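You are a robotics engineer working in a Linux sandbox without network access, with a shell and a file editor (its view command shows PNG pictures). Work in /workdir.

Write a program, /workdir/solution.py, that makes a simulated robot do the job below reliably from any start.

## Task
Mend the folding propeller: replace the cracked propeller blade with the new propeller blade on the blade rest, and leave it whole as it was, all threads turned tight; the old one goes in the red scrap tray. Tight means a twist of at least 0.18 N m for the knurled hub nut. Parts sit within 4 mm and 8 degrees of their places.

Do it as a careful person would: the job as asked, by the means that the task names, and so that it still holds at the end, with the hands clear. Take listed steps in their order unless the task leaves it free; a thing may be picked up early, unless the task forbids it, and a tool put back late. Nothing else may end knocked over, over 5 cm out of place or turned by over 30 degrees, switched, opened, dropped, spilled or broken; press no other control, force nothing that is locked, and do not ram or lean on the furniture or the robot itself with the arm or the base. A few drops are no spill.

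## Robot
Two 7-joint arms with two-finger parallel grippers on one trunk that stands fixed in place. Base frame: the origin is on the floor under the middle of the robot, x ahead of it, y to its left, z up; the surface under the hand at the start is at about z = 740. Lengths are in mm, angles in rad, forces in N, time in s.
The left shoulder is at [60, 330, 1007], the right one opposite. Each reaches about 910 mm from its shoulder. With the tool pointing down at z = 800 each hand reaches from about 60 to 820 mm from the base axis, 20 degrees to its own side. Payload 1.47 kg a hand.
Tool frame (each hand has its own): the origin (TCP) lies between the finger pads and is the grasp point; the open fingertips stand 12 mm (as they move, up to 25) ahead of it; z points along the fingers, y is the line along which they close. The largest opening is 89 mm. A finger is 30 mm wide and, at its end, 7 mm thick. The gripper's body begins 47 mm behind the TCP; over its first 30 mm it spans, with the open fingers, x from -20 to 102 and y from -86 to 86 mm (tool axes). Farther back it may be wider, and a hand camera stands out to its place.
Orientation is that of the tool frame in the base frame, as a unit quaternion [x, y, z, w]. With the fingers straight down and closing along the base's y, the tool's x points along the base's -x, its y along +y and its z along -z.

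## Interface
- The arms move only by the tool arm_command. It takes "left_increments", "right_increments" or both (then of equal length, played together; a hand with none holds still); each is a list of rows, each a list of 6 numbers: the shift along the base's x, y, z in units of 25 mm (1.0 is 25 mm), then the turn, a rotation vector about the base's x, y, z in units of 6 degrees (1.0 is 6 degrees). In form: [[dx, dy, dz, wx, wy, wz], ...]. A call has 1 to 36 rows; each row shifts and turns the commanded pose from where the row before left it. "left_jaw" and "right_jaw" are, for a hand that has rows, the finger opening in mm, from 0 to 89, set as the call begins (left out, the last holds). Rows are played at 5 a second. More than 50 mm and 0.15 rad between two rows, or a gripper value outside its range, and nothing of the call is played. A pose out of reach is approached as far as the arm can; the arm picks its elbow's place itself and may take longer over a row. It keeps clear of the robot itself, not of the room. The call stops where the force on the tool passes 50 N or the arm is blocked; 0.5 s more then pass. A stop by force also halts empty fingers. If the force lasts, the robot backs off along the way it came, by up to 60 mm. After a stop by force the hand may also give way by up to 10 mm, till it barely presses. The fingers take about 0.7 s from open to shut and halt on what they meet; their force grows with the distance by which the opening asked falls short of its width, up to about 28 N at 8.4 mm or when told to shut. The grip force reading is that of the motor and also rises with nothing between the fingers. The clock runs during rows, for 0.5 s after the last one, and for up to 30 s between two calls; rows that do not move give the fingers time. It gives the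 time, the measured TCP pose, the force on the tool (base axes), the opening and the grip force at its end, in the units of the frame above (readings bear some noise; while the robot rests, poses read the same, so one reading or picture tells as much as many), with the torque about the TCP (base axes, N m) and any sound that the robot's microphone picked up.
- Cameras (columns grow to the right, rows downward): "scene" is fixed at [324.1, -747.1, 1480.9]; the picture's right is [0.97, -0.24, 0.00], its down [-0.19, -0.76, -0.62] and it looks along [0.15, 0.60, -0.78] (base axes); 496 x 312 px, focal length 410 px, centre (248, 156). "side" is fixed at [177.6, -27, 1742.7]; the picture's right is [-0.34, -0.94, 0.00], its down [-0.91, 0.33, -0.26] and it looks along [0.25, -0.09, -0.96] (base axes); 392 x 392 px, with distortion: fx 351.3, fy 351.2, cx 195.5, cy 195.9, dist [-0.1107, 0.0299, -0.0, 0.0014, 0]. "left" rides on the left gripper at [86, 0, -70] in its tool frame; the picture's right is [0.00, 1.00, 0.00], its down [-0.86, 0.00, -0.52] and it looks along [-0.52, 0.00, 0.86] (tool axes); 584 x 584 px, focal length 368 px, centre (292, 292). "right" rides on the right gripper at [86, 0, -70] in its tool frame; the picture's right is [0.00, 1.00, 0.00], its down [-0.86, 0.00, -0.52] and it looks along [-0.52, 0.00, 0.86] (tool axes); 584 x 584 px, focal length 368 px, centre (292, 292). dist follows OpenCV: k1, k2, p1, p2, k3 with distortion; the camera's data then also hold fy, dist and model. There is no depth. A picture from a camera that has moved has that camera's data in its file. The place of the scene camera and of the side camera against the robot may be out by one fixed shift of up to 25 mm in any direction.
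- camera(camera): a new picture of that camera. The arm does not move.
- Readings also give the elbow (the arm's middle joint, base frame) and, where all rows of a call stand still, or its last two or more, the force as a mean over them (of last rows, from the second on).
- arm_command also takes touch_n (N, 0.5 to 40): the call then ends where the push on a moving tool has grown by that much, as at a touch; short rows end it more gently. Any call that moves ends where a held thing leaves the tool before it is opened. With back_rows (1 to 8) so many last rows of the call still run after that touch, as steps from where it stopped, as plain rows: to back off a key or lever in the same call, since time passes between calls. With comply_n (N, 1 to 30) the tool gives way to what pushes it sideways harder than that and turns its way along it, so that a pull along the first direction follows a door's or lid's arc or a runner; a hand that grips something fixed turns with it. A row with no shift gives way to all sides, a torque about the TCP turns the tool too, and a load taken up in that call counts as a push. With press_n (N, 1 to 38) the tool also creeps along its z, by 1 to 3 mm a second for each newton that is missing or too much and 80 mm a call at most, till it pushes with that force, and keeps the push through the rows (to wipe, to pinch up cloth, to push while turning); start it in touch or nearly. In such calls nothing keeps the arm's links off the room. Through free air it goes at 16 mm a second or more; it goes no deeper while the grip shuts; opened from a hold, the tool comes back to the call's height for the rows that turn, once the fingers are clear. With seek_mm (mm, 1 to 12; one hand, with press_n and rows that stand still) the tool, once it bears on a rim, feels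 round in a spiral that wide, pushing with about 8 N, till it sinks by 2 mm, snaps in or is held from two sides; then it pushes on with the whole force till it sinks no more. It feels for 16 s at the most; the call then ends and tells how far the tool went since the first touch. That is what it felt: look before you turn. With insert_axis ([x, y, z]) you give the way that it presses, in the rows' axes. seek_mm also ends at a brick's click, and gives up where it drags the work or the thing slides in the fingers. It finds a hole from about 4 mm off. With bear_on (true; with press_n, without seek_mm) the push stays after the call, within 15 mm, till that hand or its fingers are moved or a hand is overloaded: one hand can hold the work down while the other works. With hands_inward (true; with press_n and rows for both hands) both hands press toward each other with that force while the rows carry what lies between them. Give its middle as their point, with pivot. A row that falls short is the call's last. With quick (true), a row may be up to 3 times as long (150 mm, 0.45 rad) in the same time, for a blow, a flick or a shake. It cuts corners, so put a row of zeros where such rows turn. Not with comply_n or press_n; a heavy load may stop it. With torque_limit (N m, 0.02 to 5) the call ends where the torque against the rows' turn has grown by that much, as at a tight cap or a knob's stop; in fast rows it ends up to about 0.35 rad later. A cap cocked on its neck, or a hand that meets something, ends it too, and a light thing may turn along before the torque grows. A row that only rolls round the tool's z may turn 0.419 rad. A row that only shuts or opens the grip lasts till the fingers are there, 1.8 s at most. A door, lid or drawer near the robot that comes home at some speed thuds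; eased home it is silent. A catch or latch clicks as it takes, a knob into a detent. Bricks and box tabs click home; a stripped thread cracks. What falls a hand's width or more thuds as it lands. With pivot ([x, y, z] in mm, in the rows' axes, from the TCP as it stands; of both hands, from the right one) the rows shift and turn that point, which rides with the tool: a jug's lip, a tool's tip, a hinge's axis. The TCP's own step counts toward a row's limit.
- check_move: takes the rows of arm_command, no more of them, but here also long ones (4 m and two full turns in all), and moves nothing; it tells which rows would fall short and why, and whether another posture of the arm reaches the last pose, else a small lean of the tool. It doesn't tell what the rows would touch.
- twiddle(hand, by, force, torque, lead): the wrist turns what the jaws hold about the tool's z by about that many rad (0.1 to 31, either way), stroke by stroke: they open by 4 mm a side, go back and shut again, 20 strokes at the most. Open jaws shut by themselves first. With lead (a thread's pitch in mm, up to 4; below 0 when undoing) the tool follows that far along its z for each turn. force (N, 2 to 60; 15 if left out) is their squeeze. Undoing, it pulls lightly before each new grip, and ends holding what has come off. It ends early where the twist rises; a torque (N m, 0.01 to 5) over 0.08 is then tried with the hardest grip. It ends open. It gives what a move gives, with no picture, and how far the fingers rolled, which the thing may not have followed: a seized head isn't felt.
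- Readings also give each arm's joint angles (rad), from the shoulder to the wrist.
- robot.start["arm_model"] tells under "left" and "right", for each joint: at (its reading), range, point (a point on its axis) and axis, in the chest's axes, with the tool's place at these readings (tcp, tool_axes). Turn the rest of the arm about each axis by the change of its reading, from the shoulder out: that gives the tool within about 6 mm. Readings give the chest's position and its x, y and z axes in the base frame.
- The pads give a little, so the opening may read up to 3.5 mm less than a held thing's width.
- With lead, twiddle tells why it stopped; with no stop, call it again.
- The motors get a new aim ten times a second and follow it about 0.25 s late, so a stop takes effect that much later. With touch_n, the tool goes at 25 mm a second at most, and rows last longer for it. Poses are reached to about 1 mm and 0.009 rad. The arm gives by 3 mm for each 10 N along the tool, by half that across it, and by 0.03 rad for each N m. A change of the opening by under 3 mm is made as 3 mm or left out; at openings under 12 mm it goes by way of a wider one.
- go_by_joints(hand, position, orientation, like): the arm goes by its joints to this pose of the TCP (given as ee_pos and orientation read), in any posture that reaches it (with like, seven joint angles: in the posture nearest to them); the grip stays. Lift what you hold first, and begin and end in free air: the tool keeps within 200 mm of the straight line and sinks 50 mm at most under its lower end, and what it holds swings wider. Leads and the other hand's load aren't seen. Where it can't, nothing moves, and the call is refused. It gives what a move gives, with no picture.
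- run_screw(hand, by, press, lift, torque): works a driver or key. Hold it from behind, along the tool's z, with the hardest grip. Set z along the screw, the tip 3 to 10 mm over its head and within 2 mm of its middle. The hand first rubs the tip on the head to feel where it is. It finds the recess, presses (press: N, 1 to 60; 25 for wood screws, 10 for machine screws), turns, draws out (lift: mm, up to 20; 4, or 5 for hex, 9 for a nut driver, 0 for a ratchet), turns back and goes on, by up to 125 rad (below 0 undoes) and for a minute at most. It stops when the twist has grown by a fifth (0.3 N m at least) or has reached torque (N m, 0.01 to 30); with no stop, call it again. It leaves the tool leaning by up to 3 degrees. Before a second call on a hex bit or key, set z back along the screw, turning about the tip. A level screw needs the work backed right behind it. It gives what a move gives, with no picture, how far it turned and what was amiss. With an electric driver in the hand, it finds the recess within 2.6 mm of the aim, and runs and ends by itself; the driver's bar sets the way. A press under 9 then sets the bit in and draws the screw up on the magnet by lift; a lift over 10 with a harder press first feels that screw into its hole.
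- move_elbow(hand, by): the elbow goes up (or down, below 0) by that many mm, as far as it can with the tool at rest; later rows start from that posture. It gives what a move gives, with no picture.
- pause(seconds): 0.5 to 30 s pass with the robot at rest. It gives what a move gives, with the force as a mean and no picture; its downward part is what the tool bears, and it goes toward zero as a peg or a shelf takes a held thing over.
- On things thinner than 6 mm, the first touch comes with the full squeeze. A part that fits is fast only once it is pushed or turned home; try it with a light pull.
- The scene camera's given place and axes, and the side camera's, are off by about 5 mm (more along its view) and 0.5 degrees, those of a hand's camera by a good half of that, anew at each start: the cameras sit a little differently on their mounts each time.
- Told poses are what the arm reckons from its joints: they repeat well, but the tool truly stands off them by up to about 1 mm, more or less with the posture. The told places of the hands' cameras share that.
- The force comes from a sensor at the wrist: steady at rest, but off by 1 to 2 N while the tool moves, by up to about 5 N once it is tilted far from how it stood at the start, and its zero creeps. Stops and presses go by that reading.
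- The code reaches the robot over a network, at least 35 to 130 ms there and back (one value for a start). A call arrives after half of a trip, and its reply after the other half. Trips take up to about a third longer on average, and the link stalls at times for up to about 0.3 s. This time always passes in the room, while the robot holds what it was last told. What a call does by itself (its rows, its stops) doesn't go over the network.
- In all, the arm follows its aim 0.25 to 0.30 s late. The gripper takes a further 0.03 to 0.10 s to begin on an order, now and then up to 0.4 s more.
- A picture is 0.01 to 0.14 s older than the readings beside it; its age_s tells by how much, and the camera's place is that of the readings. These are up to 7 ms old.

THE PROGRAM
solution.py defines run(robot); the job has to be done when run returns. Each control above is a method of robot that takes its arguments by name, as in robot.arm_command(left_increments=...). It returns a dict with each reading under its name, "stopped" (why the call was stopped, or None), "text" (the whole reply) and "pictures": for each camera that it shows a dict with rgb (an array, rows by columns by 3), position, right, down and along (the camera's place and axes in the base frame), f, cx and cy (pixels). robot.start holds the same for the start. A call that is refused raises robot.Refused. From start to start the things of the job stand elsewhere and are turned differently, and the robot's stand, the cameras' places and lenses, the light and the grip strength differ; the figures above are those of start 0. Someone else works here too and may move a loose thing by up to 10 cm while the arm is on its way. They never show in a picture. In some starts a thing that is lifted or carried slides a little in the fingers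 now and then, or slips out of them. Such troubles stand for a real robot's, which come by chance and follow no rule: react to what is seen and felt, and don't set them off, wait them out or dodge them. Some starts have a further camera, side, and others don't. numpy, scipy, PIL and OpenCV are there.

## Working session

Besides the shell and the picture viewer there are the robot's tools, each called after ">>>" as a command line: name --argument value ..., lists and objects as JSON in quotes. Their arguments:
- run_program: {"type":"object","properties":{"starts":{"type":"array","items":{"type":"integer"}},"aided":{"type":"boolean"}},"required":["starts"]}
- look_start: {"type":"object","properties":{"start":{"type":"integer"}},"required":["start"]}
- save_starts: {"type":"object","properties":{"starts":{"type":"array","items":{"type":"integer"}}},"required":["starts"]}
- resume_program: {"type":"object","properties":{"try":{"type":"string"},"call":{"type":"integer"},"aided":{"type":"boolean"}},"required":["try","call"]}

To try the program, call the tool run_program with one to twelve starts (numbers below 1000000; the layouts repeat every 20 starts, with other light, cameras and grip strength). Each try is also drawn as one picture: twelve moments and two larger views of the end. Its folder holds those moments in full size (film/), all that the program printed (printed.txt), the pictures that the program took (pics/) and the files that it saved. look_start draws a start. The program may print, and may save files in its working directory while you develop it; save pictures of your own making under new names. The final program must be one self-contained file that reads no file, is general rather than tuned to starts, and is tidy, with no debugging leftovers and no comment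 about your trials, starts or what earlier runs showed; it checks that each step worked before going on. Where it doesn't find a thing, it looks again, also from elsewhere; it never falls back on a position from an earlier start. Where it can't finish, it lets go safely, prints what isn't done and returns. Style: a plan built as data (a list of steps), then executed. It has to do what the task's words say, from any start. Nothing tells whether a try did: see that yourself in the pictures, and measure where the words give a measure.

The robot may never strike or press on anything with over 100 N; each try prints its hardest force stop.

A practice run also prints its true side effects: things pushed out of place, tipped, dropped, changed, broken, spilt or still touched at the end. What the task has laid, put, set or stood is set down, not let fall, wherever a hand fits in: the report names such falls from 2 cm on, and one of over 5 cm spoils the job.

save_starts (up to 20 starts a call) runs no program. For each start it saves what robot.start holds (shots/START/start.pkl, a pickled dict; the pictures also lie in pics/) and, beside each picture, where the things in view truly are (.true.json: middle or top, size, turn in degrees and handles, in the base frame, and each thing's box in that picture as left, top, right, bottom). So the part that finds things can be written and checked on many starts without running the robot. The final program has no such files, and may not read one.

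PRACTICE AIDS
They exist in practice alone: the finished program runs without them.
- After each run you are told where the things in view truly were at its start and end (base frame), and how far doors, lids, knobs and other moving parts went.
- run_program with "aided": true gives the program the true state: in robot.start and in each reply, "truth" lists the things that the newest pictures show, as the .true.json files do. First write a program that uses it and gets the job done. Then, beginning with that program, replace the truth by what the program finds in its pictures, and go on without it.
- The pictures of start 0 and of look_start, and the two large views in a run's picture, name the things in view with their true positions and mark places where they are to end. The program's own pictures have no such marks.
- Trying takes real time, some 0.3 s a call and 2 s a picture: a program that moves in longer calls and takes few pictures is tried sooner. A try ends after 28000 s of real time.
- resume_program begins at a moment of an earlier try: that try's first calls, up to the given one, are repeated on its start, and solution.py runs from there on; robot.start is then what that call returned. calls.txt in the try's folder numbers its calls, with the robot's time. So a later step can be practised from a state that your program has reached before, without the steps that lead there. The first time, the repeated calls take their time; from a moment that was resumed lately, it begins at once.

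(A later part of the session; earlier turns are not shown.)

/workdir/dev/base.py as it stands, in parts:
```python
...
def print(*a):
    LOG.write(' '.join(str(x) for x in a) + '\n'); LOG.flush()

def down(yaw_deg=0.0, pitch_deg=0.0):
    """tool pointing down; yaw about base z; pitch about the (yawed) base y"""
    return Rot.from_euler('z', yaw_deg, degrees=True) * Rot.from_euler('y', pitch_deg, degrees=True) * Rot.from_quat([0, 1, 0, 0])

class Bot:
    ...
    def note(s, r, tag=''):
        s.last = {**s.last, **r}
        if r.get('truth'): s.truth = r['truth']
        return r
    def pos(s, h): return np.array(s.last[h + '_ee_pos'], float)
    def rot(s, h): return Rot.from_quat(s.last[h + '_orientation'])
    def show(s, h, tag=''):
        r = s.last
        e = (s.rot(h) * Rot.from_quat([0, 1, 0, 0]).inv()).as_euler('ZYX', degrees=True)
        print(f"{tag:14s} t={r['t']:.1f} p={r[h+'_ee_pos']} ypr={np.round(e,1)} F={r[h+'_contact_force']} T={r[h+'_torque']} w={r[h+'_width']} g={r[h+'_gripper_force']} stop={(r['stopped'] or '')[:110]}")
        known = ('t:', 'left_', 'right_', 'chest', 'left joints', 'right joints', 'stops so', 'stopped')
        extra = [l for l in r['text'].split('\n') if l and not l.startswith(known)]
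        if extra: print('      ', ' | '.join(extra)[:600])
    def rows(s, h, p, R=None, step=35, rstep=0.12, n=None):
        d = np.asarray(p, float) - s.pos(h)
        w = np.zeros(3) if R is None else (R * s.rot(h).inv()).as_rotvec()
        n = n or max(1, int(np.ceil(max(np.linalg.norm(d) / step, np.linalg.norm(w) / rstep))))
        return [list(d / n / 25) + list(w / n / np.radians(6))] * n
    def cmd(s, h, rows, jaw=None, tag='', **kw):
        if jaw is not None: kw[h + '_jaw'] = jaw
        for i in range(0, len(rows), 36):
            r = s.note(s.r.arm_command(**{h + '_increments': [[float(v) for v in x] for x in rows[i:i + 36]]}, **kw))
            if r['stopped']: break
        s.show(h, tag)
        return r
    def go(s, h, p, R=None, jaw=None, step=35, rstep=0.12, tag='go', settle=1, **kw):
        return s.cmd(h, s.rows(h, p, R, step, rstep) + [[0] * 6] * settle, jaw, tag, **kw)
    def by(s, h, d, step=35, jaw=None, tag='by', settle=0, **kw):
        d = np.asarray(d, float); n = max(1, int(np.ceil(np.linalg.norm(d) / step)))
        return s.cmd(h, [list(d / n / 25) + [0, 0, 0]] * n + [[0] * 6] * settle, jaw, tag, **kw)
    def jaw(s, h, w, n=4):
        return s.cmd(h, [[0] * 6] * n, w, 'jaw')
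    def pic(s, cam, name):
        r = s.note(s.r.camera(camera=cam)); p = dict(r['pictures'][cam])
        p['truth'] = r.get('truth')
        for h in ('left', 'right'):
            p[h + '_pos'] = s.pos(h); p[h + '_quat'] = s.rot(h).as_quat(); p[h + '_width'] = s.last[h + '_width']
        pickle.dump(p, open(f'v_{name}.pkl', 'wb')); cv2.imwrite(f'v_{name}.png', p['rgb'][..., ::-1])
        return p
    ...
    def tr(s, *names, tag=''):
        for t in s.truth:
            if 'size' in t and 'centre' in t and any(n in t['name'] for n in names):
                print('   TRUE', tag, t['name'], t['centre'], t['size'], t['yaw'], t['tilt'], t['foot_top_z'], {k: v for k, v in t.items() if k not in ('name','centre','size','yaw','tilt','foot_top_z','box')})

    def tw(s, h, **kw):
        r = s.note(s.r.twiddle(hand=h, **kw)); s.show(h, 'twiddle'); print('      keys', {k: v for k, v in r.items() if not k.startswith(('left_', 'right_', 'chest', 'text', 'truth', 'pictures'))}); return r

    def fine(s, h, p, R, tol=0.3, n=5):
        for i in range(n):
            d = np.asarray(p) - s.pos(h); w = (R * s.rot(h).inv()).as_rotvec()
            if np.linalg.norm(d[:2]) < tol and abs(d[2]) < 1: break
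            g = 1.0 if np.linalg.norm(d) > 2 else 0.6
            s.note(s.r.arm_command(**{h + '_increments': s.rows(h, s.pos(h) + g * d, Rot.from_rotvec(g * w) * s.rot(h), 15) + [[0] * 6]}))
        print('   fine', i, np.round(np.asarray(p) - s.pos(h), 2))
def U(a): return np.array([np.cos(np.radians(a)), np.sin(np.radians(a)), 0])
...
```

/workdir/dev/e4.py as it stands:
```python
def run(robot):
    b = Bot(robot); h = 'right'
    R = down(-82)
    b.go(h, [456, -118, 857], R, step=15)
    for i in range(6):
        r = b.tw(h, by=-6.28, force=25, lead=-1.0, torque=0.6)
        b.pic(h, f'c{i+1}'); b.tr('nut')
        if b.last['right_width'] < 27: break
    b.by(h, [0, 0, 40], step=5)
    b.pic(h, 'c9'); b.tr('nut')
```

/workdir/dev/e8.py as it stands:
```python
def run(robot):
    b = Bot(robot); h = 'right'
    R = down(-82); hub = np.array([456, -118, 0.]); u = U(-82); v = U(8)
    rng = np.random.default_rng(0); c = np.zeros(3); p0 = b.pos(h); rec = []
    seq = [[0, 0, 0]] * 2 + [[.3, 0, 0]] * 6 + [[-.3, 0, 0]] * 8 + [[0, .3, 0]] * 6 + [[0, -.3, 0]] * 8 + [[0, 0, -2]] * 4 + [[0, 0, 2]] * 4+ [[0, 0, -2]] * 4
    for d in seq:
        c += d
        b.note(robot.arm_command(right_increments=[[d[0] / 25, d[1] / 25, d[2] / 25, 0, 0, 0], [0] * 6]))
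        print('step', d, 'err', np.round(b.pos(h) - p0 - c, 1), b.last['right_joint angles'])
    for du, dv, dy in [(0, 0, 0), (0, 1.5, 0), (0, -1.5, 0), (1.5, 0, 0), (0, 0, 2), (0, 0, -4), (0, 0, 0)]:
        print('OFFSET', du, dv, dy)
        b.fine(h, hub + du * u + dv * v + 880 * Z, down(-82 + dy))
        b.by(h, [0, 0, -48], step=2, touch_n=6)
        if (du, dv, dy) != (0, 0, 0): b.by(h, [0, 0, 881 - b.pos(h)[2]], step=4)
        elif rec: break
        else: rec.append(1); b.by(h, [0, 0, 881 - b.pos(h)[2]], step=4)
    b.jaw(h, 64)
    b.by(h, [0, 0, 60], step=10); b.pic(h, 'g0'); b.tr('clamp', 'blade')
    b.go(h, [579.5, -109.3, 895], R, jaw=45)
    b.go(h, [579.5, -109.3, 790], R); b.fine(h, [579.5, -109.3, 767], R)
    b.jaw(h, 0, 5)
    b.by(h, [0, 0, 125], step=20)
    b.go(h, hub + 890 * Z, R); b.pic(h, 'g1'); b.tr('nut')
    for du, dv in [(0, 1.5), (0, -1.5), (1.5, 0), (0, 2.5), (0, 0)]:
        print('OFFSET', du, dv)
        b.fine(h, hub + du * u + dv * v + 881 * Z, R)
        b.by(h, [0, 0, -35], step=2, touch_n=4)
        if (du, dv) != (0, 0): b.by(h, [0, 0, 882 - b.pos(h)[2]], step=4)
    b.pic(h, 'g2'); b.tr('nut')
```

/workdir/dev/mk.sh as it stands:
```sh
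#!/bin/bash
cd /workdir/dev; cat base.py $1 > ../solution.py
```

View /tmp/a.png

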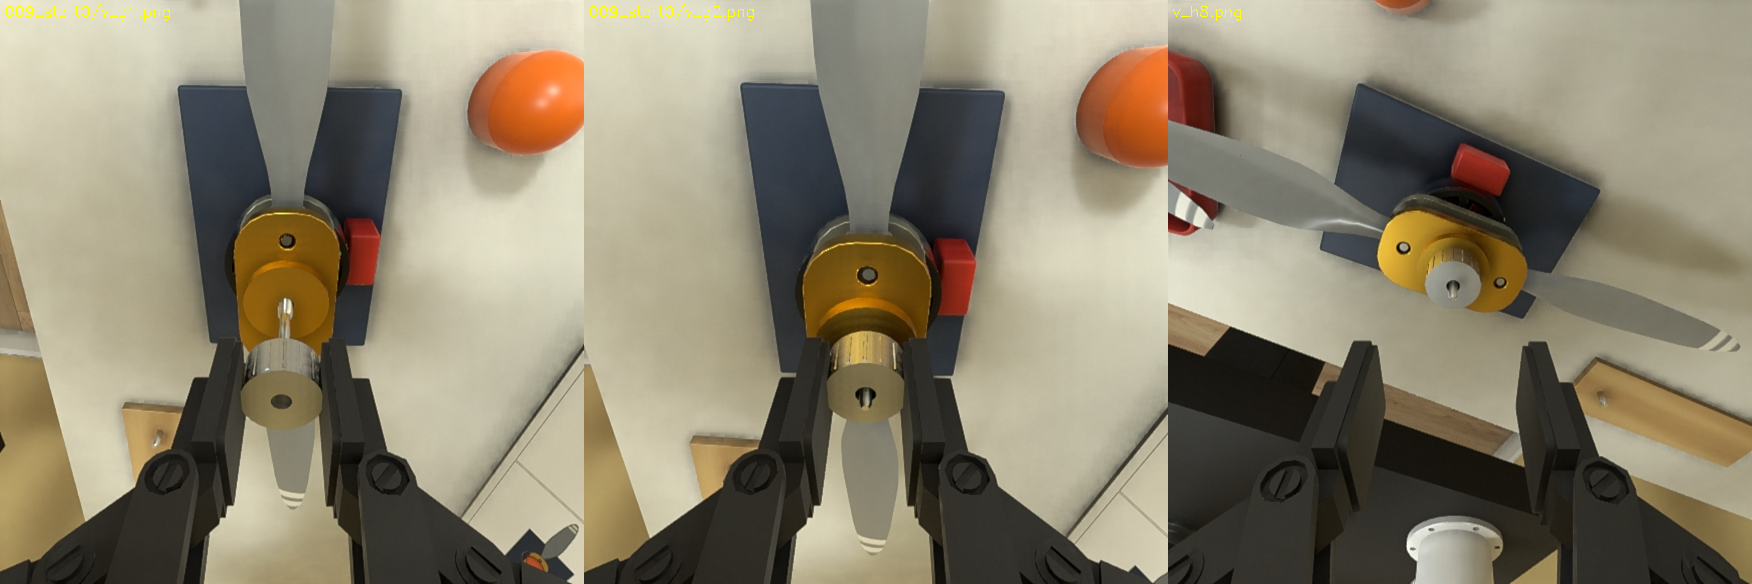

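```bash
cd /workdir/dev; cat > e10.py <<'E'
def run(robot):
    b = Bot(robot); h = 'right'
    R = down(-82); hub = np.array([455, -117, 0.]); u = U(-82); v = U(8)
    for du, dv in [(0, 0), (2, 0), (0, 2), (-3, 0)]:
        print('OFFSET', du, dv)
        b.fine(h, hub + du * u + dv * v + 860 * Z, R)
        b.by(h, [0, 0, -20], step=1.5, touch_n=3)
        b.pic(h, 'i0'); b.tr('cap')
        for k in range(3):
            b.by(h, [0, 0, -8], step=1, touch_n=8 + 8 * k)
            b.pic(h, 'i1'); b.tr('cap')
        b.jaw(h, 60); b.pic(h, 'i2'); b.tr('cap', 'stand')
        b.fine(h, hub + 846 * Z, R)
        b.jaw(h, 0, 5)
        b.by(h, [0, 0, 14], step=1, touch_n=15)
    b.by(h, [0, 0, 40], step=10)
    b.go(h, [560, -30, 900], R)
    b.go(h, [560, -30, 780], R, step=20)
    b.by(h, [0, 0, -20], step=2, touch_n=3)
    b.jaw(h, 64); b.by(h, [0, 0, 140]); b.go(h, hub + 900 * Z, R, jaw=45)
    b.fine(h, hub + 850.5 * Z, R)
    b.jaw(h, 0, 5)
    for i in range(14):
        b.cmd(h, [[0, 0, 0, 0, 0, -0.15]] * 2 + [[0] * 6] * 2, tag='twist')
        if i % 3 == 2: b.pic(h, 'i3'); b.tr('nut', 'stand')
    b.jaw(h, 45)
E
./mk.sh e10.py
```

```text
(no output)
```

>>> resume_program --try "010_start0" --call 349 --aided true

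```text
start 0: the program ran to its end; ended at 989 s after 106 calls; force stops 0; side effects: none; picture: runs/011_start0/film.png
truly, at the start (base frame, mm): motor stand middle [456.0, -118.0, 795.0], turned -82.0 degrees; propeller blade middle [375.0, -393.0, 753.0], turned -88.0 degrees; propeller blade middle [441.0, -12.0, 804.0], turned 98.0 degrees; blade clamp middle [456.0, -118.0, 817.0], turned -82.0 degrees; spinner cap middle [456.0, -118.0, 842.0], turned -82.0 degrees; cracked propeller blade middle [470.0, -224.0, 804.0], turned -82.0 degrees; red scrap tray top [395.0, 152.0, 744.0], turned -78.0 degrees; red scrap tray middle [395.0, 152.0, 755.0], turned -78.0 degrees; blade rest middle [375.0, -398.0, 751.0], turned -88.0 degrees
truly, at the end (base frame, mm): motor stand middle [454.0, -117.0, 795.0], turned -84.0 degrees; propeller blade middle [469.0, -223.0, 804.0], turned -82.0 degrees; propeller blade middle [442.0, -12.0, 804.0], turned 97.0 degrees; blade clamp middle [454.0, -117.0, 817.0], turned -84.0 degrees; knurled hub nut middle [454.0, -117.0, 831.0], turned 51.0 degrees; spinner cap middle [559.0, -25.0, 763.0], turned -77.0 degrees; cracked propeller blade middle [400.0, 104.0, 762.0], turned -98.0 degrees; red scrap tray top [395.0, 152.0, 744.0], turned -78.0 degrees; red scrap tray middle [395.0, 152.0, 755.0], turned -78.0 degrees; blade rest middle [375.0, -398.0, 751.0], turned -88.0 degrees; leaflet middle [780.0, -247.0, 873.0], turned -90.0 degrees
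```

```bash
cd /workdir/runs/011_start0; cut -c1-135 log.txt | grep -v -e '^go' -e fine | sed -e 's/\[44.0, 44.0, 47.0\]//' -e 's/t=[0-9.]* //' -e 's/  */ /g'; tail -1 calls.txt
```

```text
OFFSET 0 0
by p=[455.5, -117.0, 847.8] ypr=[-82. -0.1 0.1] F=[-0.2, -0.1, 0.5] T=[-0.02, -0.03, 0.0] w=43.9 g=27.4 stop=st
 TRUE spinner cap [455.0, -117.0, 843.0] -82.0 0 [820.0, 867.0] {}
by p=[455.5, -116.9, 847.8] ypr=[-82. -0.1 0.1] F=[-0.8, -0.5, 1.1] T=[-0.01, -0.01, 0.0] w=43.9 g=28.6 stop=st
 TRUE spinner cap [455.0, -117.0, 843.0] -82.0 0 [820.0, 867.0] {}
by p=[455.3, -117.2, 846.6] ypr=[-82. -0.1 0.2] F=[-0.6, 0.2, 0.4] T=[-0.06, -0.06, -0.03] w=43.9 g=27.8 stop=s
 heard: snap
 TRUE spinner cap [455.0, -117.0, 842.0] -82.0 0 [818.0, 865.0] {}
by p=[455.3, -117.2, 846.6] ypr=[-82. -0.1 0.2] F=[-8.4, -4.0, 17.4] T=[-0.14, 0.11, -0.02] w=43.9 g=28.2 stop=
 TRUE spinner cap [455.0, -117.0, 842.0] -82.0 0 [818.0, 865.0] {}
jaw p=[455.3, -117.2, 846.6] ypr=[-81.9 -0.1 0.2] F=[-0.4, 0.2, 0.2] T=[-0.05, -0.04, -0.01] w=60.1 g=0.0 stop=
 TRUE motor stand [455.0, -117.0, 795.0] [160.0, 110.0, 110.0] -83.0 0 [740.0, 850.0] {}
 TRUE spinner cap [455.0, -117.0, 842.0] -82.0 0 [818.0, 865.0] {}
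jaw p=[455.4, -117.3, 846.3] ypr=[-82.5 0.1 -0.2] F=[-0.1, 0.1, 0.2] T=[-0.02, -0.01, 0.0] w=43.9 g=27.8 stop=
by p=[455.2, -117.5, 846.9] ypr=[-82.5 0.1 -0.2] F=[-0.9, -0.1, 2.4] T=[-0.01, -0.08, -0.01] w=43.9 g=27.6 stop=
 heard: pop
OFFSET 2 0
by p=[455.6, -118.3, 851.5] ypr=[-81.9 -0. 0.2] F=[-0.4, 0.3, 0.5] T=[-0.01, -0.02, -0.01] w=43.9 g=27.4 stop=s
 TRUE spinner cap [455.0, -118.0, 848.0] -82.0 1 [824.0, 871.0] {}
by p=[455.7, -118.2, 851.5] ypr=[-81.9 -0. 0.3] F=[-0.7, -0.4, 1.1] T=[0.01, -0.03, -0.01] w=43.9 g=27.5 stop=s
 TRUE spinner cap [455.0, -118.0, 848.0] -82.0 1 [824.0, 871.0] {}
by p=[455.7, -118.1, 851.2] ypr=[-81.8 0.2 0.2] F=[-1.3, -0.5, 1.5] T=[0.02, -0.03, 0.0] w=43.9 g=27.5 stop=sto
 TRUE spinner cap [455.0, -118.0, 847.0] -82.0 0 [824.0, 871.0] {}
by p=[455.9, -118.0, 851.1] ypr=[-81.7 0.4 -0.1] F=[-6.4, -1.5, 15.8] T=[0.06, 0.25, 0.03] w=43.9 g=27.5 stop=
 TRUE spinner cap [455.0, -118.0, 847.0] -82.0 0 [824.0, 871.0] {}
jaw p=[456.5, -118.5, 850.7] ypr=[-81.7 0.4 -0.1] F=[-0.2, 0.0, 0.4] T=[-0.02, -0.01, -0.01] w=60.1 g=0.1 stop=
 TRUE motor stand [454.0, -117.0, 795.0] [160.0, 110.0, 110.0] -84.0 0 [740.0, 850.0] {}
 TRUE spinner cap [454.0, -117.0, 843.0] -78.0 0 [820.0, 867.0] {}
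jaw p=[455.0, -116.6, 845.9] ypr=[-81.7 -0.1 -0.1] F=[-0.3, -0.2, -0.1] T=[0.02, -0.02, -0.01] w=43.9 g=28.1 stop=
by p=[455.3, -117.1, 859.9] ypr=[-81.7 -0.1 -0.1] F=[-0.4, 0.1, -0.2] T=[-0.02, -0.04, -0.02] w=43.9 g=28.2 stop=
OFFSET 0 2
by p=[457.5, -116.9, 852.6] ypr=[-82.1 -0.1 -0.1] F=[-0.4, -0.1, 0.6] T=[0.0, -0.04, -0.01] w=43.9 g=27.0 stop=st
 TRUE spinner cap [457.0, -117.0, 850.0] -78.0 0 [826.0, 873.0] {}
by p=[457.9, -116.8, 852.6] ypr=[-82.1 -0.1 0.1] F=[-0.2, -0.1, 0.7] T=[-0.04, 0.0, -0.01] w=43.9 g=27.6 stop=st
 TRUE spinner cap [457.0, -117.0, 850.0] -78.0 0 [826.0, 873.0] {}
by p=[457.9, -116.7, 852.6] ypr=[-82.1 -0. 0.2] F=[0.0, 0.1, 0.6] T=[-0.01, -0.02, -0.01] w=43.9 g=27.8 stop=st
 TRUE spinner cap [457.0, -117.0, 850.0] -78.0 0 [826.0, 873.0] {}
by p=[458.3, -116.5, 852.5] ypr=[-82.1 -0. 0.5] F=[-4.7, -2.2, 15.5] T=[-0.04, 0.05, 0.0] w=43.9 g=27.9 stop=
 TRUE spinner cap [458.0, -117.0, 850.0] -78.0 1 [826.0, 874.0] {}
jaw p=[458.2, -116.5, 852.6] ypr=[-82.1 -0. 0.5] F=[-0.5, 0.0, 0.2] T=[-0.02, -0.06, -0.01] w=59.5 g=0.1 stop=
 TRUE motor stand [454.0, -117.0, 795.0] [160.0, 110.0, 110.0] -84.0 0 [740.0, 850.0] {}
 TRUE spinner cap [458.0, -117.0, 849.0] -78.0 10 [822.0, 877.0] {}
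jaw p=[454.9, -117.2, 845.6] ypr=[-82.1 0.1 -0.2] F=[-0.6, -0.3, 0.5] T=[0.03, -0.07, -0.02] w=43.7 g=27.7 stop=
by p=[455.4, -116.8, 860.1] ypr=[-82.1 0.1 -0.2] F=[-0.7, -0.1, 0.1] T=[-0.01, -0.08, -0.02] w=43.7 g=28.3 stop=
OFFSET -3 0
by p=[454.4, -113.8, 848.2] ypr=[-81.7 -0. 0.2] F=[-0.4, -0.4, 0.3] T=[0.05, -0.04, -0.01] w=43.7 g=27.9 stop=s
 TRUE spinner cap [454.0, -114.0, 850.0] -75.0 0 [826.0, 873.0] {}
by p=[454.5, -113.8, 848.2] ypr=[-81.7 -0. 0.2] F=[-0.3, -0.2, 0.7] T=[0.01, -0.03, -0.01] w=43.7 g=28.3 stop=s
 TRUE spinner cap [454.0, -114.0, 850.0] -75.0 0 [826.0, 873.0] {}
by p=[454.9, -113.6, 848.2] ypr=[-81.7 -0. 0.6] F=[-0.4, 0.0, 0.4] T=[-0.02, -0.07, -0.01] w=43.7 g=28.0 stop=s
 TRUE spinner cap [454.0, -114.0, 850.0] -75.0 1 [826.0, 874.0] {}
by p=[455.4, -113.7, 847.8] ypr=[-81.8 0.1 0.7] F=[-5.3, -1.9, 15.4] T=[-0.08, -0.09, -0.03] w=43.7 g=27.5 stop
 TRUE spinner cap [455.0, -114.0, 850.0] -75.0 1 [826.0, 873.0] {}
jaw p=[455.4, -113.9, 848.0] ypr=[-81.7 0.1 0.7] F=[-0.6, 0.1, 0.0] T=[-0.03, -0.06, -0.02] w=60.3 g=0.1 stop=
 TRUE motor stand [454.0, -117.0, 795.0] [160.0, 110.0, 110.0] -84.0 0 [740.0, 850.0] {}
 TRUE spinner cap [455.0, -114.0, 849.0] -76.0 10 [821.0, 877.0] {}
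jaw p=[454.7, -117.8, 845.6] ypr=[-82.1 -0.1 -0.1] F=[-0.3, 0.0, 0.3] T=[-0.01, -0.02, -0.02] w=43.9 g=28.0 stop=
by p=[454.8, -117.7, 860.4] ypr=[-82.3 -0.1 -0.1] F=[-0.4, -0.2, 0.1] T=[0.0, -0.03, -0.02] w=43.9 g=27.8 stop=
by p=[454.8, -117.7, 900.5] ypr=[-82.1 -0.1 -0.1] F=[-0.4, 0.1, -0.1] T=[-0.03, -0.04, -0.02] w=43.9 g=27.2 stop=
by p=[560.4, -29.7, 764.4] ypr=[-81.8 0.3 0. ] F=[-0.4, -0.2, 0.6] T=[-0.01, -0.03, -0.01] w=43.9 g=27.2 stop=s
jaw p=[560.4, -29.7, 764.4] ypr=[-81.8 0.3 -0.1] F=[-0.5, -0.2, 0.4] T=[0.02, -0.05, -0.01] w=63.7 g=0.2 stop=
by p=[559.6, -30.4, 903.8] ypr=[-81.8 0.2 -0.2] F=[0.0, -0.4, 0.0] T=[0.04, 0.02, -0.02] w=63.7 g=0.0 stop=
jaw p=[454.8, -117.2, 850.2] ypr=[-81.8 -0.2 -0. ] F=[-1.2, -0.9, 1.6] T=[0.02, 0.11, -0.03] w=26.0 g=27.8 stop=
twist p=[454.8, -117.0, 850.2] ypr=[-83.4 -0.2 -0. ] F=[-1.3, -0.2, 0.8] T=[0.05, -0.08, 0.14] w=26.0 g=27.3 stop=
twist p=[454.8, -117.0, 850.2] ypr=[-85.4 -0.1 0.1] F=[-0.5, 0.1, 0.1] T=[0.02, -0.19, 0.11] w=26.0 g=27.5 stop=
twist p=[454.8, -117.0, 850.2] ypr=[-87.2 -0.2 -0. ] F=[0.7, 0.7, 0.2] T=[0.01, -0.09, 0.13] w=26.0 g=27.8 stop=
 TRUE motor stand [454.0, -117.0, 795.0] [160.0, 110.0, 110.0] -84.0 0 [740.0, 850.0] {}
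 TRUE knurled hub nut [454.0, -117.0, 831.0] [26.0, 26.0, 15.0] 52.0 0 [824.0, 839.0] {}
twist p=[454.8, -117.0, 850.2] ypr=[-88.9 -0.2 -0. ] F=[0.6, 0.4, 0.2] T=[0.05, -0.03, 0.1] w=25.5 g=27.5 stop=
twist p=[454.8, -117.0, 850.1] ypr=[-90.8 -0.1 0.1] F=[-1.2, -0.4, 0.9] T=[0.03, -0.05, 0.03] w=25.5 g=27.9 stop=
twist p=[454.8, -117.0, 850.1] ypr=[-92.6 -0.1 0.1] F=[0.4, 0.6, -0.1] T=[0.02, -0.16, 0.06] w=25.5 g=27.6 stop=
 TRUE motor stand [454.0, -117.0, 795.0] [160.0, 110.0, 110.0] -84.0 0 [740.0, 850.0] {}
 TRUE knurled hub nut [454.0, -117.0, 831.0] [26.0, 26.0, 15.0] 52.0 0 [824.0, 839.0] {}
twist p=[454.8, -117.0, 850.1] ypr=[-94.5 -0.1 0.1] F=[0.9, 0.7, 0.4] T=[-0.02, 0.01, 0.03] w=25.5 g=27.8 stop=
twist p=[454.8, -116.9, 850.1] ypr=[-96.3 -0.1 0.1] F=[-0.1, 0.5, 0.4] T=[0.0, -0.05, 0.01] w=25.2 g=28.1 stop=
twist p=[454.8, -116.9, 850.1] ypr=[-98.1 -0.1 0.1] F=[0.1, 0.7, 0.2] T=[0.03, -0.02, -0.04] w=25.2 g=27.6 stop=
 TRUE motor stand [454.0, -117.0, 795.0] [160.0, 110.0, 110.0] -84.0 0 [740.0, 850.0] {}
 TRUE knurled hub nut [454.0, -117.0, 831.0] [26.0, 26.0, 15.0] 52.0 0 [824.0, 839.0] {}
twist p=[454.9, -116.9, 850.1] ypr=[-99.8 -0.1 0.1] F=[-1.3, -0.6, 1.2] T=[-0.01, 0.01, -0.06] w=24.7 g=27.4 stop=
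twist p=[454.9, -116.9, 850.1] ypr=[-1.018e+02 -1.000e-01 1.000e-01] F=[0.6, 0.6, 0.2] T=[0.02, -0.08, -0.09] w=24.4 
twist p=[454.9, -116.9, 850.1] ypr=[-1.035e+02 -1.000e-01 1.000e-01] F=[-1.6, -1.0, 1.5] T=[0.09, -0.08, 0.08] w=24.4
 TRUE motor stand [454.0, -117.0, 795.0] [160.0, 110.0, 110.0] -84.0 0 [740.0, 850.0] {}
 TRUE knurled hub nut [454.0, -117.0, 831.0] [26.0, 26.0, 15.0] 52.0 0 [824.0, 839.0] {}
twist p=[454.9, -116.8, 850.1] ypr=[-1.05e+02 -1.00e-01 1.00e-01] F=[0.8, 0.3, 0.0] T=[0.06, -0.1, 0.16] w=23.9 g=27.
twist p=[454.9, -117.0, 850.1] ypr=[-106.6 0. 0.2] F=[-0.6, -0.2, 0.0] T=[-0.05, -0.14, 0.28] w=23.9 g=27.7 sto
jaw p=[454.9, -117.0, 850.1] ypr=[-107.2 0. 0.2] F=[-0.3, -0.3, 0.1] T=[0.03, -0.02, -0.02] w=45.2 g=0.0 stop
455 989.0 s arm_command
```

```bash
cd /workdir/dev; cat > a1.py <<'E'
class Lost(Exception): pass
class A(Bot):
    h = 'right'
    def az(s, p): return np.degrees(np.arctan2(p[1] + 330, p[0] - 60))
    def unwrap(s, yaw, p): a = s.az(p); return (yaw - a) % 360 - 360 + a
    def yaw(s):
        y = (s.rot('right') * Rot.from_quat([0, 1, 0, 0]).inv()).as_euler('ZYX', degrees=True)[0]
        ref = s.az(s.pos('right')) - 180 - np.degrees(s.last['right_joint angles'][6])
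        return ref + (y - ref + 180) % 360 - 180
    def mv(s, p, yaw, step=35, tag='mv', **kw):
        p = np.asarray(p, float); y0 = s.yaw(); y1 = s.unwrap(yaw, p); p0 = s.pos('right')
        n = max(1, int(np.ceil(max(np.linalg.norm(p - p0) / step, abs(y1 - y0) / 8))))
        R = s.rot('right'); rows = []
        for i in range(n):
            Rn = down(y0 + (y1 - y0) * (i + 1) / n)
            rows.append(list((p - p0) / n / 25) + list((Rn * R.inv()).as_rotvec() / np.radians(6))); R = Rn
        r = s.cmd('right', rows + [[0] * 6], tag=tag, **kw)
        return r
    def snap(s, name):
        s.n += 1; s.pic('right', f'{s.n:03d}_{name}')
        for t in s.truth:
            if 'size' in t and 'centre' in t:
                k = t['name']
                if k == 'propeller blade':
                    st = s.db.get('motor stand'); 
                    if st is not None and np.linalg.norm(np.array(t['centre'][:2]) - np.array(st['centre'][:2]) + 106 * U(st['yaw'])[:2]) < 40 and t['centre'][2] > 790: k = 'good'
                o = s.db.get(k)
                if o is None or np.linalg.norm(np.subtract(o['centre'], t['centre'])) > 1.8 or abs(o['yaw'] - t['yaw']) > 1.5 or abs(o['tilt'] - t['tilt']) > 1.5:
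                    rel = s.rot('right').inv().apply(np.array(t['centre']) - s.pos('right'))
                    print(f'   CHG {s.n} {name}:', k, t['centre'], t['yaw'], t['tilt'], 'inhand', np.round(rel, 0))
                s.db[k] = t
    def c(s, k): return np.array(s.db[k]['centre'], float)
    def up(s, z): s.by('right', [0, 0, z - s.pos('right')[2]], step=15, tag='up')
    def held(s):
        if s.last['right_width'] < 15: raise Lost()
    def pick(s, k, name, off, zt, w, yaw=None, hover=915):
        for i in range(4):
            t = s.db[k]; y = t['yaw'] if yaw is None else yaw
            p = s.c(k) + off * U(t['yaw']); p[2] = zt
            s.mv([p[0], p[1], hover], y, jaw=w); s.snap(name + '_hi')
            t = s.db[k]; q = s.c(k) + off * U(t['yaw']); q[2] = zt
            if np.linalg.norm(q - p) > 3: continue
            s.mv(q + 55 * Z, y, step=20); s.snap(name + '_lo')
            t = s.db[k]; q = s.c(k) + off * U(t['yaw']); q[2] = zt
            if np.linalg.norm(q - p) > 3: s.up(hover); continue
            r = s.mv(q, y, step=5, touch_n=10); s.snap(name + '_at')
            s.jaw('right', 0, 5); s.snap(name + '_grip'); s.held()
            s.by('right', [0, 0, 24], step=3, tag='lift', touch_n=15); s.held()
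            s.up(hover); s.snap(name + '_up'); s.held()
            return
    def park(s, name, p, yaw, zt, w):
        s.mv([p[0], p[1], 915], yaw); s.snap(name + '_carry'); s.held()
        s.mv([p[0], p[1], zt + 12], yaw, step=20); s.held()
        s.by('right', [0, 0, -20], step=2, touch_n=3, tag='setdown'); s.snap(name + '_down')
        s.jaw('right', w); s.by('right', [0, 0, 55], step=15); s.snap(name + '_left'); s.up(915)
    def insert(s, name, k, off, tgt, yaw, z0, zok, zend, tn):
        s.mv([tgt[0], tgt[1], 915], yaw); s.held(); s.snap(name + '_over')
        s.mv([tgt[0], tgt[1], z0], yaw, step=20); s.held(); s.snap(name + '_near')
        e = s.c(k) + off * U(s.db[k]['yaw']) - s.pos('right'); e[2] = 0
        if np.linalg.norm(e) < 1.5: e *= 0
        for i, d in enumerate([0 * Z] * 2 + [1.2 * U(a) for a in range(0, 360, 60)] + [2.3 * U(a) for a in range(0, 360, 36)]):
            s.mv(np.array([tgt[0], tgt[1], z0]) + d - e, yaw, step=4)
            s.by('right', [0, 0, zend - z0], step=1.5, touch_n=tn, tag='poke'); s.held()
            if s.pos('right')[2] < zok: print('IN', name, i, d); s.snap(name + '_in'); return
        raise Lost()
def run(robot):
    try: job(robot)
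    except Lost:
        print('LOST'); B.jaw('right', 89); B.up(960); B.snap('lost'); B.pic('scene', 'lost_scene')
def job(robot):
    global B
    B = b = A(robot); h = 'right'; b.db = {}
    for t in b.truth:
        if t['name'] == 'motor stand': b.db['motor stand'] = t
    b.go('left', [200, 680, 1150], down(60), tag='leftpark'); print(b.last['left_elbow'], b.last['left_joint angles'])
    b.note(robot.go_by_joints(hand='right', position=[430, -336, 1100], orientation=list(down(-90).as_quat()), like=[0, -0.3, 0, 1.9, 0, 1.4, -1.57])); b.show(h, 'joints'); print(b.last['right_elbow'], b.last['right_joint angles'])
    b.snap('ov0'); b.mv([430, -30, 1100], -90); b.snap('ov1'); b.mv([430, 80, 1100], -270); b.snap('ov2')
    hub = b.c('motor stand') * [1, 1, 0]; y = b.db['motor stand']['yaw']
    for dy, z in [(-180, 930), (-90, 910), (0, 990), (0, 905)]:
        b.mv(hub + z * Z, y + dy); b.snap('cal')
    # parking places
    pts = []
    for k, t in b.db.items():
        L, W = t['size'][:2]
        for a in np.linspace(-L / 2, L / 2, 15):
            for c in np.linspace(-W / 2, W / 2, 7): pts.append((np.array(t['centre']) + a * U(t['yaw']) + c * U(t['yaw'] + 90))[:2])
    pts = np.array(pts); spots = []
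    for i in range(3):
        best = None
        for x in range(290, 640, 10):
            for yy in range(-520, 250, 10):
                q = np.array([x, yy]); d = np.linalg.norm(pts - q, axis=1).min()
                d2 = min([np.linalg.norm(q - o) for o in spots] + [999]); dh = np.linalg.norm(q - hub[:2])
                sc = min(d, 85) * 5 + min(d2, 85) * 5 + min(dh, 140) * 5 - dh
                if best is None or sc > best[0]: best = (sc, q)
        spots.append(best[1])
    print('spots', spots)
    b.pick('spinner cap', 'cap', 0, 846, 64, y); b.park('cap', spots[0], y, 768, 64)
    b.mv(hub + 915 * Z, y, jaw=45); b.snap('nut_hi'); hub = b.c('motor stand') * [1, 1, 0]; y = b.db['motor stand']['yaw']
    b.mv(hub + 915 * Z, y); b.mv(hub + 851 * Z, y, step=15); b.snap('nut_at')
    for i in range(4):
        r = b.tw(h, by=-25, force=20, lead=-1.0, torque=0.6)
        if b.last['right_width'] < 27: break
    b.held(); b.by(h, [0, 0, 20], step=3, touch_n=8); b.up(915); b.snap('nut_up'); b.held()
    b.park('nut', spots[1], y, 767, 45)
    b.pick('blade clamp', 'clamp', 0, 835.5, 64, y); b.park('clamp', spots[2], y, 766, 64)
    b.pick('cracked propeller blade', 'old', -80, 825, 40)
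    tray = b.db['red scrap tray']; ty = tray['yaw']
    b.mv(b.c('red scrap tray') * [1, 1, 0] + 915 * Z, ty); b.snap('tray'); b.held(); tray = b.db['red scrap tray']; ty = tray['yaw']
    side = np.sign((b.c('red scrap tray') - b.c('good')) @ U(ty + 90))
    b.park('old', b.c('red scrap tray') - 92 * U(ty) + side * 15 * U(ty + 90), ty, 772, 34)
    t = b.db['propeller blade']; on = abs(t['centre'][2] - 753) < 1 and t['tilt'] == 3
    b.pick('propeller blade', 'new', -80, 775.5 if on else (775.5 if t['centre'][2] > 752 else 769), 42)
    zo = 0 if on else 2
    hub = b.c('motor stand') * [1, 1, 0]; y = b.db['motor stand']['yaw']
    b.insert('new', 'propeller blade', -80, hub + 26.5 * U(y), y, 853, 835, 820, 6)
    b.jaw(h, 36); b.up(915); b.snap('new_done')
    b.pick('blade clamp', 'clamp2', 0, 766, 64)
    b.insert('clamp2', 'blade clamp', 0, hub, y, 884, 845, 830, 6)
    b.jaw(h, 64); b.up(915); b.snap('clamp_done')
    b.pick('knurled hub nut', 'nut2', 0, 767, 45, y)
    b.insert('nut2', 'knurled hub nut', 0, hub, y, 884, 862, 850, 4)
    for i in range(5):
        r = b.tw(h, by=25, force=15, lead=1.0, torque=0.3)
        if r['stopped']: break
    b.up(915); b.mv(hub + 915 * Z, y); b.snap('nut_done')
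    b.pick('spinner cap', 'cap2', 0, 768, 64, y)
    b.insert('cap2', 'spinner cap', 0, hub, y, 860, 849.7, 840, 3)
    b.by(h, [0, 0, -10], step=1, touch_n=18, tag='press')
    b.jaw(h, 64); b.up(930); b.snap('cap_done'); b.up(1000); b.snap('end')
E
./mk.sh a1.py
```

```text
(no output)
```

>>> run_program --starts '[21,22,26,29]' --aided true

```text
start 21: the program ran to its end; ended at 584 s after 196 calls; force stops 0; side effects: none; picture: runs/012_start21/film.png
truly, at the start (base frame, mm): motor stand middle [540.0, -175.0, 795.0], turned -70.0 degrees; propeller blade middle [334.0, -400.0, 751.0], turned -89.0 degrees; propeller blade middle [504.0, -75.0, 804.0], turned 110.0 degrees; blade clamp middle [540.0, -175.0, 817.0], turned -70.0 degrees; spinner cap middle [540.0, -175.0, 842.0], turned -70.0 degrees; cracked propeller blade middle [576.0, -275.0, 804.0], turned -70.0 degrees; red scrap tray top [316.0, 225.0, 744.0], turned -85.0 degrees; blade rest middle [369.0, -362.0, 751.0], turned -103.0 degrees; red scrap tray middle [316.0, 225.0, 755.0], turned -85.0 degrees; leaflet middle [756.0, -106.0, 873.0], turned -91.0 degrees
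truly, at the end (base frame, mm): motor stand middle [540.0, -175.0, 795.0], turned -70.0 degrees; propeller blade middle [569.0, -277.0, 804.0], turned -75.0 degrees; propeller blade middle [505.0, -75.0, 804.0], turned 109.0 degrees; blade clamp middle [540.0, -175.0, 817.0], turned -70.0 degrees; spinner cap middle [540.0, -175.0, 842.0], turned -70.0 degrees; cracked propeller blade middle [303.0, 236.0, 748.0], turned -83.0 degrees; red scrap tray top [316.0, 225.0, 744.0], turned -85.0 degrees; leaflet middle [756.0, -106.0, 873.0], turned -91.0 degrees; blade rest middle [368.0, -363.0, 751.0], turned -103.0 degrees

start 22: the program ran to its end; ended at 565 s after 187 calls; force stops 0; side effects: none; picture: runs/012_start22/film.png
truly, at the start (base frame, mm): motor stand middle [343.0, -52.0, 795.0], turned -106.0 degrees; propeller blade middle [330.0, -268.0, 753.0], turned -99.0 degrees; propeller blade middle [372.0, 51.0, 804.0], turned 74.0 degrees; blade clamp middle [343.0, -52.0, 817.0], turned -106.0 degrees; spinner cap middle [343.0, -52.0, 842.0], turned -106.0 degrees; cracked propeller blade middle [314.0, -154.0, 804.0], turned -106.0 degrees; red scrap tray top [347.0, 217.0, 744.0], turned -80.0 degrees; red scrap tray middle [347.0, 217.0, 755.0], turned -80.0 degrees; blade rest middle [328.0, -274.0, 751.0], turned -99.0 degrees; leaflet middle [761.0, -41.0, 873.0], turned -95.0 degrees; chequered cloth middle [788.0, 319.0, 768.0], its own corners [[675.0, 377.0, 747.0], [690.0, 299.0, 743.0], [851.0, 196.0, 749.0], [941.0, 313.0, 756.0]], 20% lying open
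truly, at the end (base frame, mm): motor stand middle [343.0, -52.0, 795.0], turned -106.0 degrees; propeller blade middle [312.0, -154.0, 804.0], turned -108.0 degrees; propeller blade middle [371.0, 50.0, 804.0], turned 75.0 degrees; blade clamp middle [343.0, -52.0, 817.0], turned -106.0 degrees; spinner cap middle [343.0, -52.0, 842.0], turned -105.0 degrees; cracked propeller blade middle [361.0, 231.0, 748.0], turned -79.0 degrees; red scrap tray top [347.0, 217.0, 744.0], turned -80.0 degrees; blade rest middle [329.0, -274.0, 751.0], turned -99.0 degrees; red scrap tray middle [347.0, 217.0, 755.0], turned -80.0 degrees; leaflet middle [761.0, -41.0, 873.0], turned -95.0 degrees

start 26: the program ran to its end; ended at 569 s after 189 calls; force stops 0; side effects: none; picture: runs/012_start26/film.png
truly, at the start (base frame, mm): motor stand middle [598.0, -174.0, 795.0], turned -103.0 degrees; propeller blade middle [348.0, -337.0, 744.0], turned -120.0 degrees; propeller blade middle [622.0, -70.0, 804.0], turned 77.0 degrees; blade clamp middle [598.0, -174.0, 817.0], turned -103.0 degrees; spinner cap middle [598.0, -174.0, 842.0], turned -103.0 degrees; cracked propeller blade middle [574.0, -277.0, 804.0], turned -103.0 degrees; red scrap tray top [388.0, 74.0, 744.0], turned -90.0 degrees; blade rest middle [400.0, -463.0, 751.0], turned -115.0 degrees; red scrap tray middle [388.0, 74.0, 755.0], turned -90.0 degrees; leaflet middle [817.0, -291.0, 873.0], turned -96.0 degrees
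truly, at the end (base frame, mm): motor stand middle [598.0, -174.0, 795.0], turned -103.0 degrees; propeller blade middle [577.0, -278.0, 804.0], turned -100.0 degrees; propeller blade middle [622.0, -70.0, 804.0], turned 77.0 degrees; blade clamp middle [598.0, -174.0, 817.0], turned -103.0 degrees; spinner cap middle [598.0, -174.0, 842.0], turned -103.0 degrees; cracked propeller blade middle [374.0, 85.0, 748.0], turned -90.0 degrees; red scrap tray top [388.0, 74.0, 744.0], turned -90.0 degrees; leaflet middle [817.0, -291.0, 873.0], turned -96.0 degrees; red scrap tray middle [388.0, 74.0, 755.0], turned -90.0 degrees; blade rest middle [400.0, -463.0, 751.0], turned -115.0 degrees

start 29: the program ran to its end; ended at 409 s after 152 calls; force stops 0; side effects: none; picture: runs/012_start29/film.png
truly, at the start (base frame, mm): motor stand middle [484.0, -221.0, 795.0], turned -91.0 degrees; propeller blade middle [346.0, -145.0, 749.0], turned 116.0 degrees; propeller blade middle [486.0, -114.0, 804.0], turned 89.0 degrees; blade clamp middle [484.0, -221.0, 817.0], turned -91.0 degrees; spinner cap middle [484.0, -221.0, 842.0], turned -91.0 degrees; cracked propeller blade middle [482.0, -327.0, 804.0], turned -91.0 degrees; red scrap tray top [321.0, 256.0, 744.0], turned -79.0 degrees; leaflet middle [717.0, -40.0, 873.0], turned -91.0 degrees; blade rest middle [333.0, -271.0, 751.0], turned -95.0 degrees; red scrap tray middle [321.0, 256.0, 755.0], turned -79.0 degrees; orange t-shirt middle [754.0, -509.0, 786.0], its own corners (two of the hem, then the upper outer ends) [[852.0, -552.0, 742.0], [820.0, -533.0, 741.0], [850.0, -469.0, 770.0], [850.0, -483.0, 744.0]], the middle of its top edge [695.0, -487.0, 819.0], 12%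 lying open
truly, at the end (base frame, mm): motor stand middle [483.0, -221.0, 795.0], turned -91.0 degrees; propeller blade middle [471.0, -325.0, 797.0], turned -99.0 degrees; propeller blade middle [486.0, -114.0, 800.0], turned 88.0 degrees; blade clamp middle [390.0, -1.0, 747.0], turned -91.0 degrees; knurled hub nut middle [580.0, -431.0, 747.0], turned -93.0 degrees; spinner cap middle [610.0, -350.0, 763.0], turned -91.0 degrees; cracked propeller blade middle [303.0, 264.0, 748.0], turned -79.0 degrees; red scrap tray top [321.0, 256.0, 744.0], turned -79.0 degrees; blade rest middle [337.0, -268.0, 751.0], turned -94.0 degrees; leaflet middle [717.0, -40.0, 873.0], turned -91.0 degrees; orange t-shirt middle [754.0, -509.0, 786.0], its own corners (two of the hem, then the upper outer ends) [[852.0, -552.0, 742.0], [820.0, -533.0, 741.0], [850.0, -469.0, 770.0], [850.0, -483.0, 744.0]], the middle of its top edge [695.0, -487.0, 819.0], 12% lying open
```

```bash
cd /workdir/runs; for d in 01[2-5]*; do echo == $d; grep -e '^IN' -e LOST -e heard -e reach -e spots -e '^\[' $d/log.txt | cut -c1-200; done
```

```text
== 012_start21
[-60.9, 369.9, 1275.9] [0.014, -0.546, -0.829, 1.799, -0.394, 1.721, -2.89]
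[6.1, -342.1, 1299.0] [0.122, -0.363, -0.11, 2.018, -0.037, 1.484, -1.552]
spots [array([ 380, -160]), array([ 490, -350]), array([390, -70])]
       heard: pop
IN new 0 [0. 0. 0.]
IN clamp2 5 [-1.20000000e+00  1.46957616e-16  0.00000000e+00]
IN nut2 0 [0. 0. 0.]
IN cap2 0 [0. 0. 0.]
       heard: snap
== 012_start22
[-107.0, 476.1, 1205.0] [0.536, -0.949, -0.874, 1.747, -0.754, 1.997, -2.534]
[4.9, -342.0, 1299.1] [0.12, -0.365, -0.11, 2.021, -0.038, 1.484, -1.546]
spots [array([480, -90]), array([510, -10]), array([ 460, -180])]
       heard: pop
IN new 0 [0. 0. 0.]
IN clamp2 0 [0. 0. 0.]
IN nut2 0 [0. 0. 0.]
IN cap2 0 [0. 0. 0.]
       heard: snap
== 012_start26
[-84.9, 404.0, 1255.8] [0.222, -0.677, -0.887, 1.785, -0.524, 1.796, -2.761]
[6.0, -342.1, 1299.9] [0.119, -0.361, -0.108, 2.018, -0.037, 1.482, -1.552]
spots [array([ 460, -150]), array([530,   0]), array([ 370, -160])]
       heard: pop
IN new 0 [0. 0. 0.]
IN clamp2 0 [0. 0. 0.]
IN nut2 0 [0. 0. 0.]
IN cap2 1 [0. 0. 0.]
       heard: snap
== 012_start29
[-53.0, 361.1, 1280.1] [-0.056, -0.511, -0.794, 1.806, -0.361, 1.703, -2.925]
[5.9, -341.1, 1300.0] [0.11, -0.361, -0.099, 2.018, -0.04, 1.485, -1.55]
spots [array([ 610, -350]), array([ 580, -430]), array([390,   0])]
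       heard: pop
       right hand out of reach, approached as far as the arm can: row 3 (row 3: the arm is stretched; short by 7.0 mm and 0.0 rad)
       right hand out of reach, approached as far as the arm can: row 6 (row 6: the arm is stretched; short by 5.0 mm and 0.0 rad)
LOST
```

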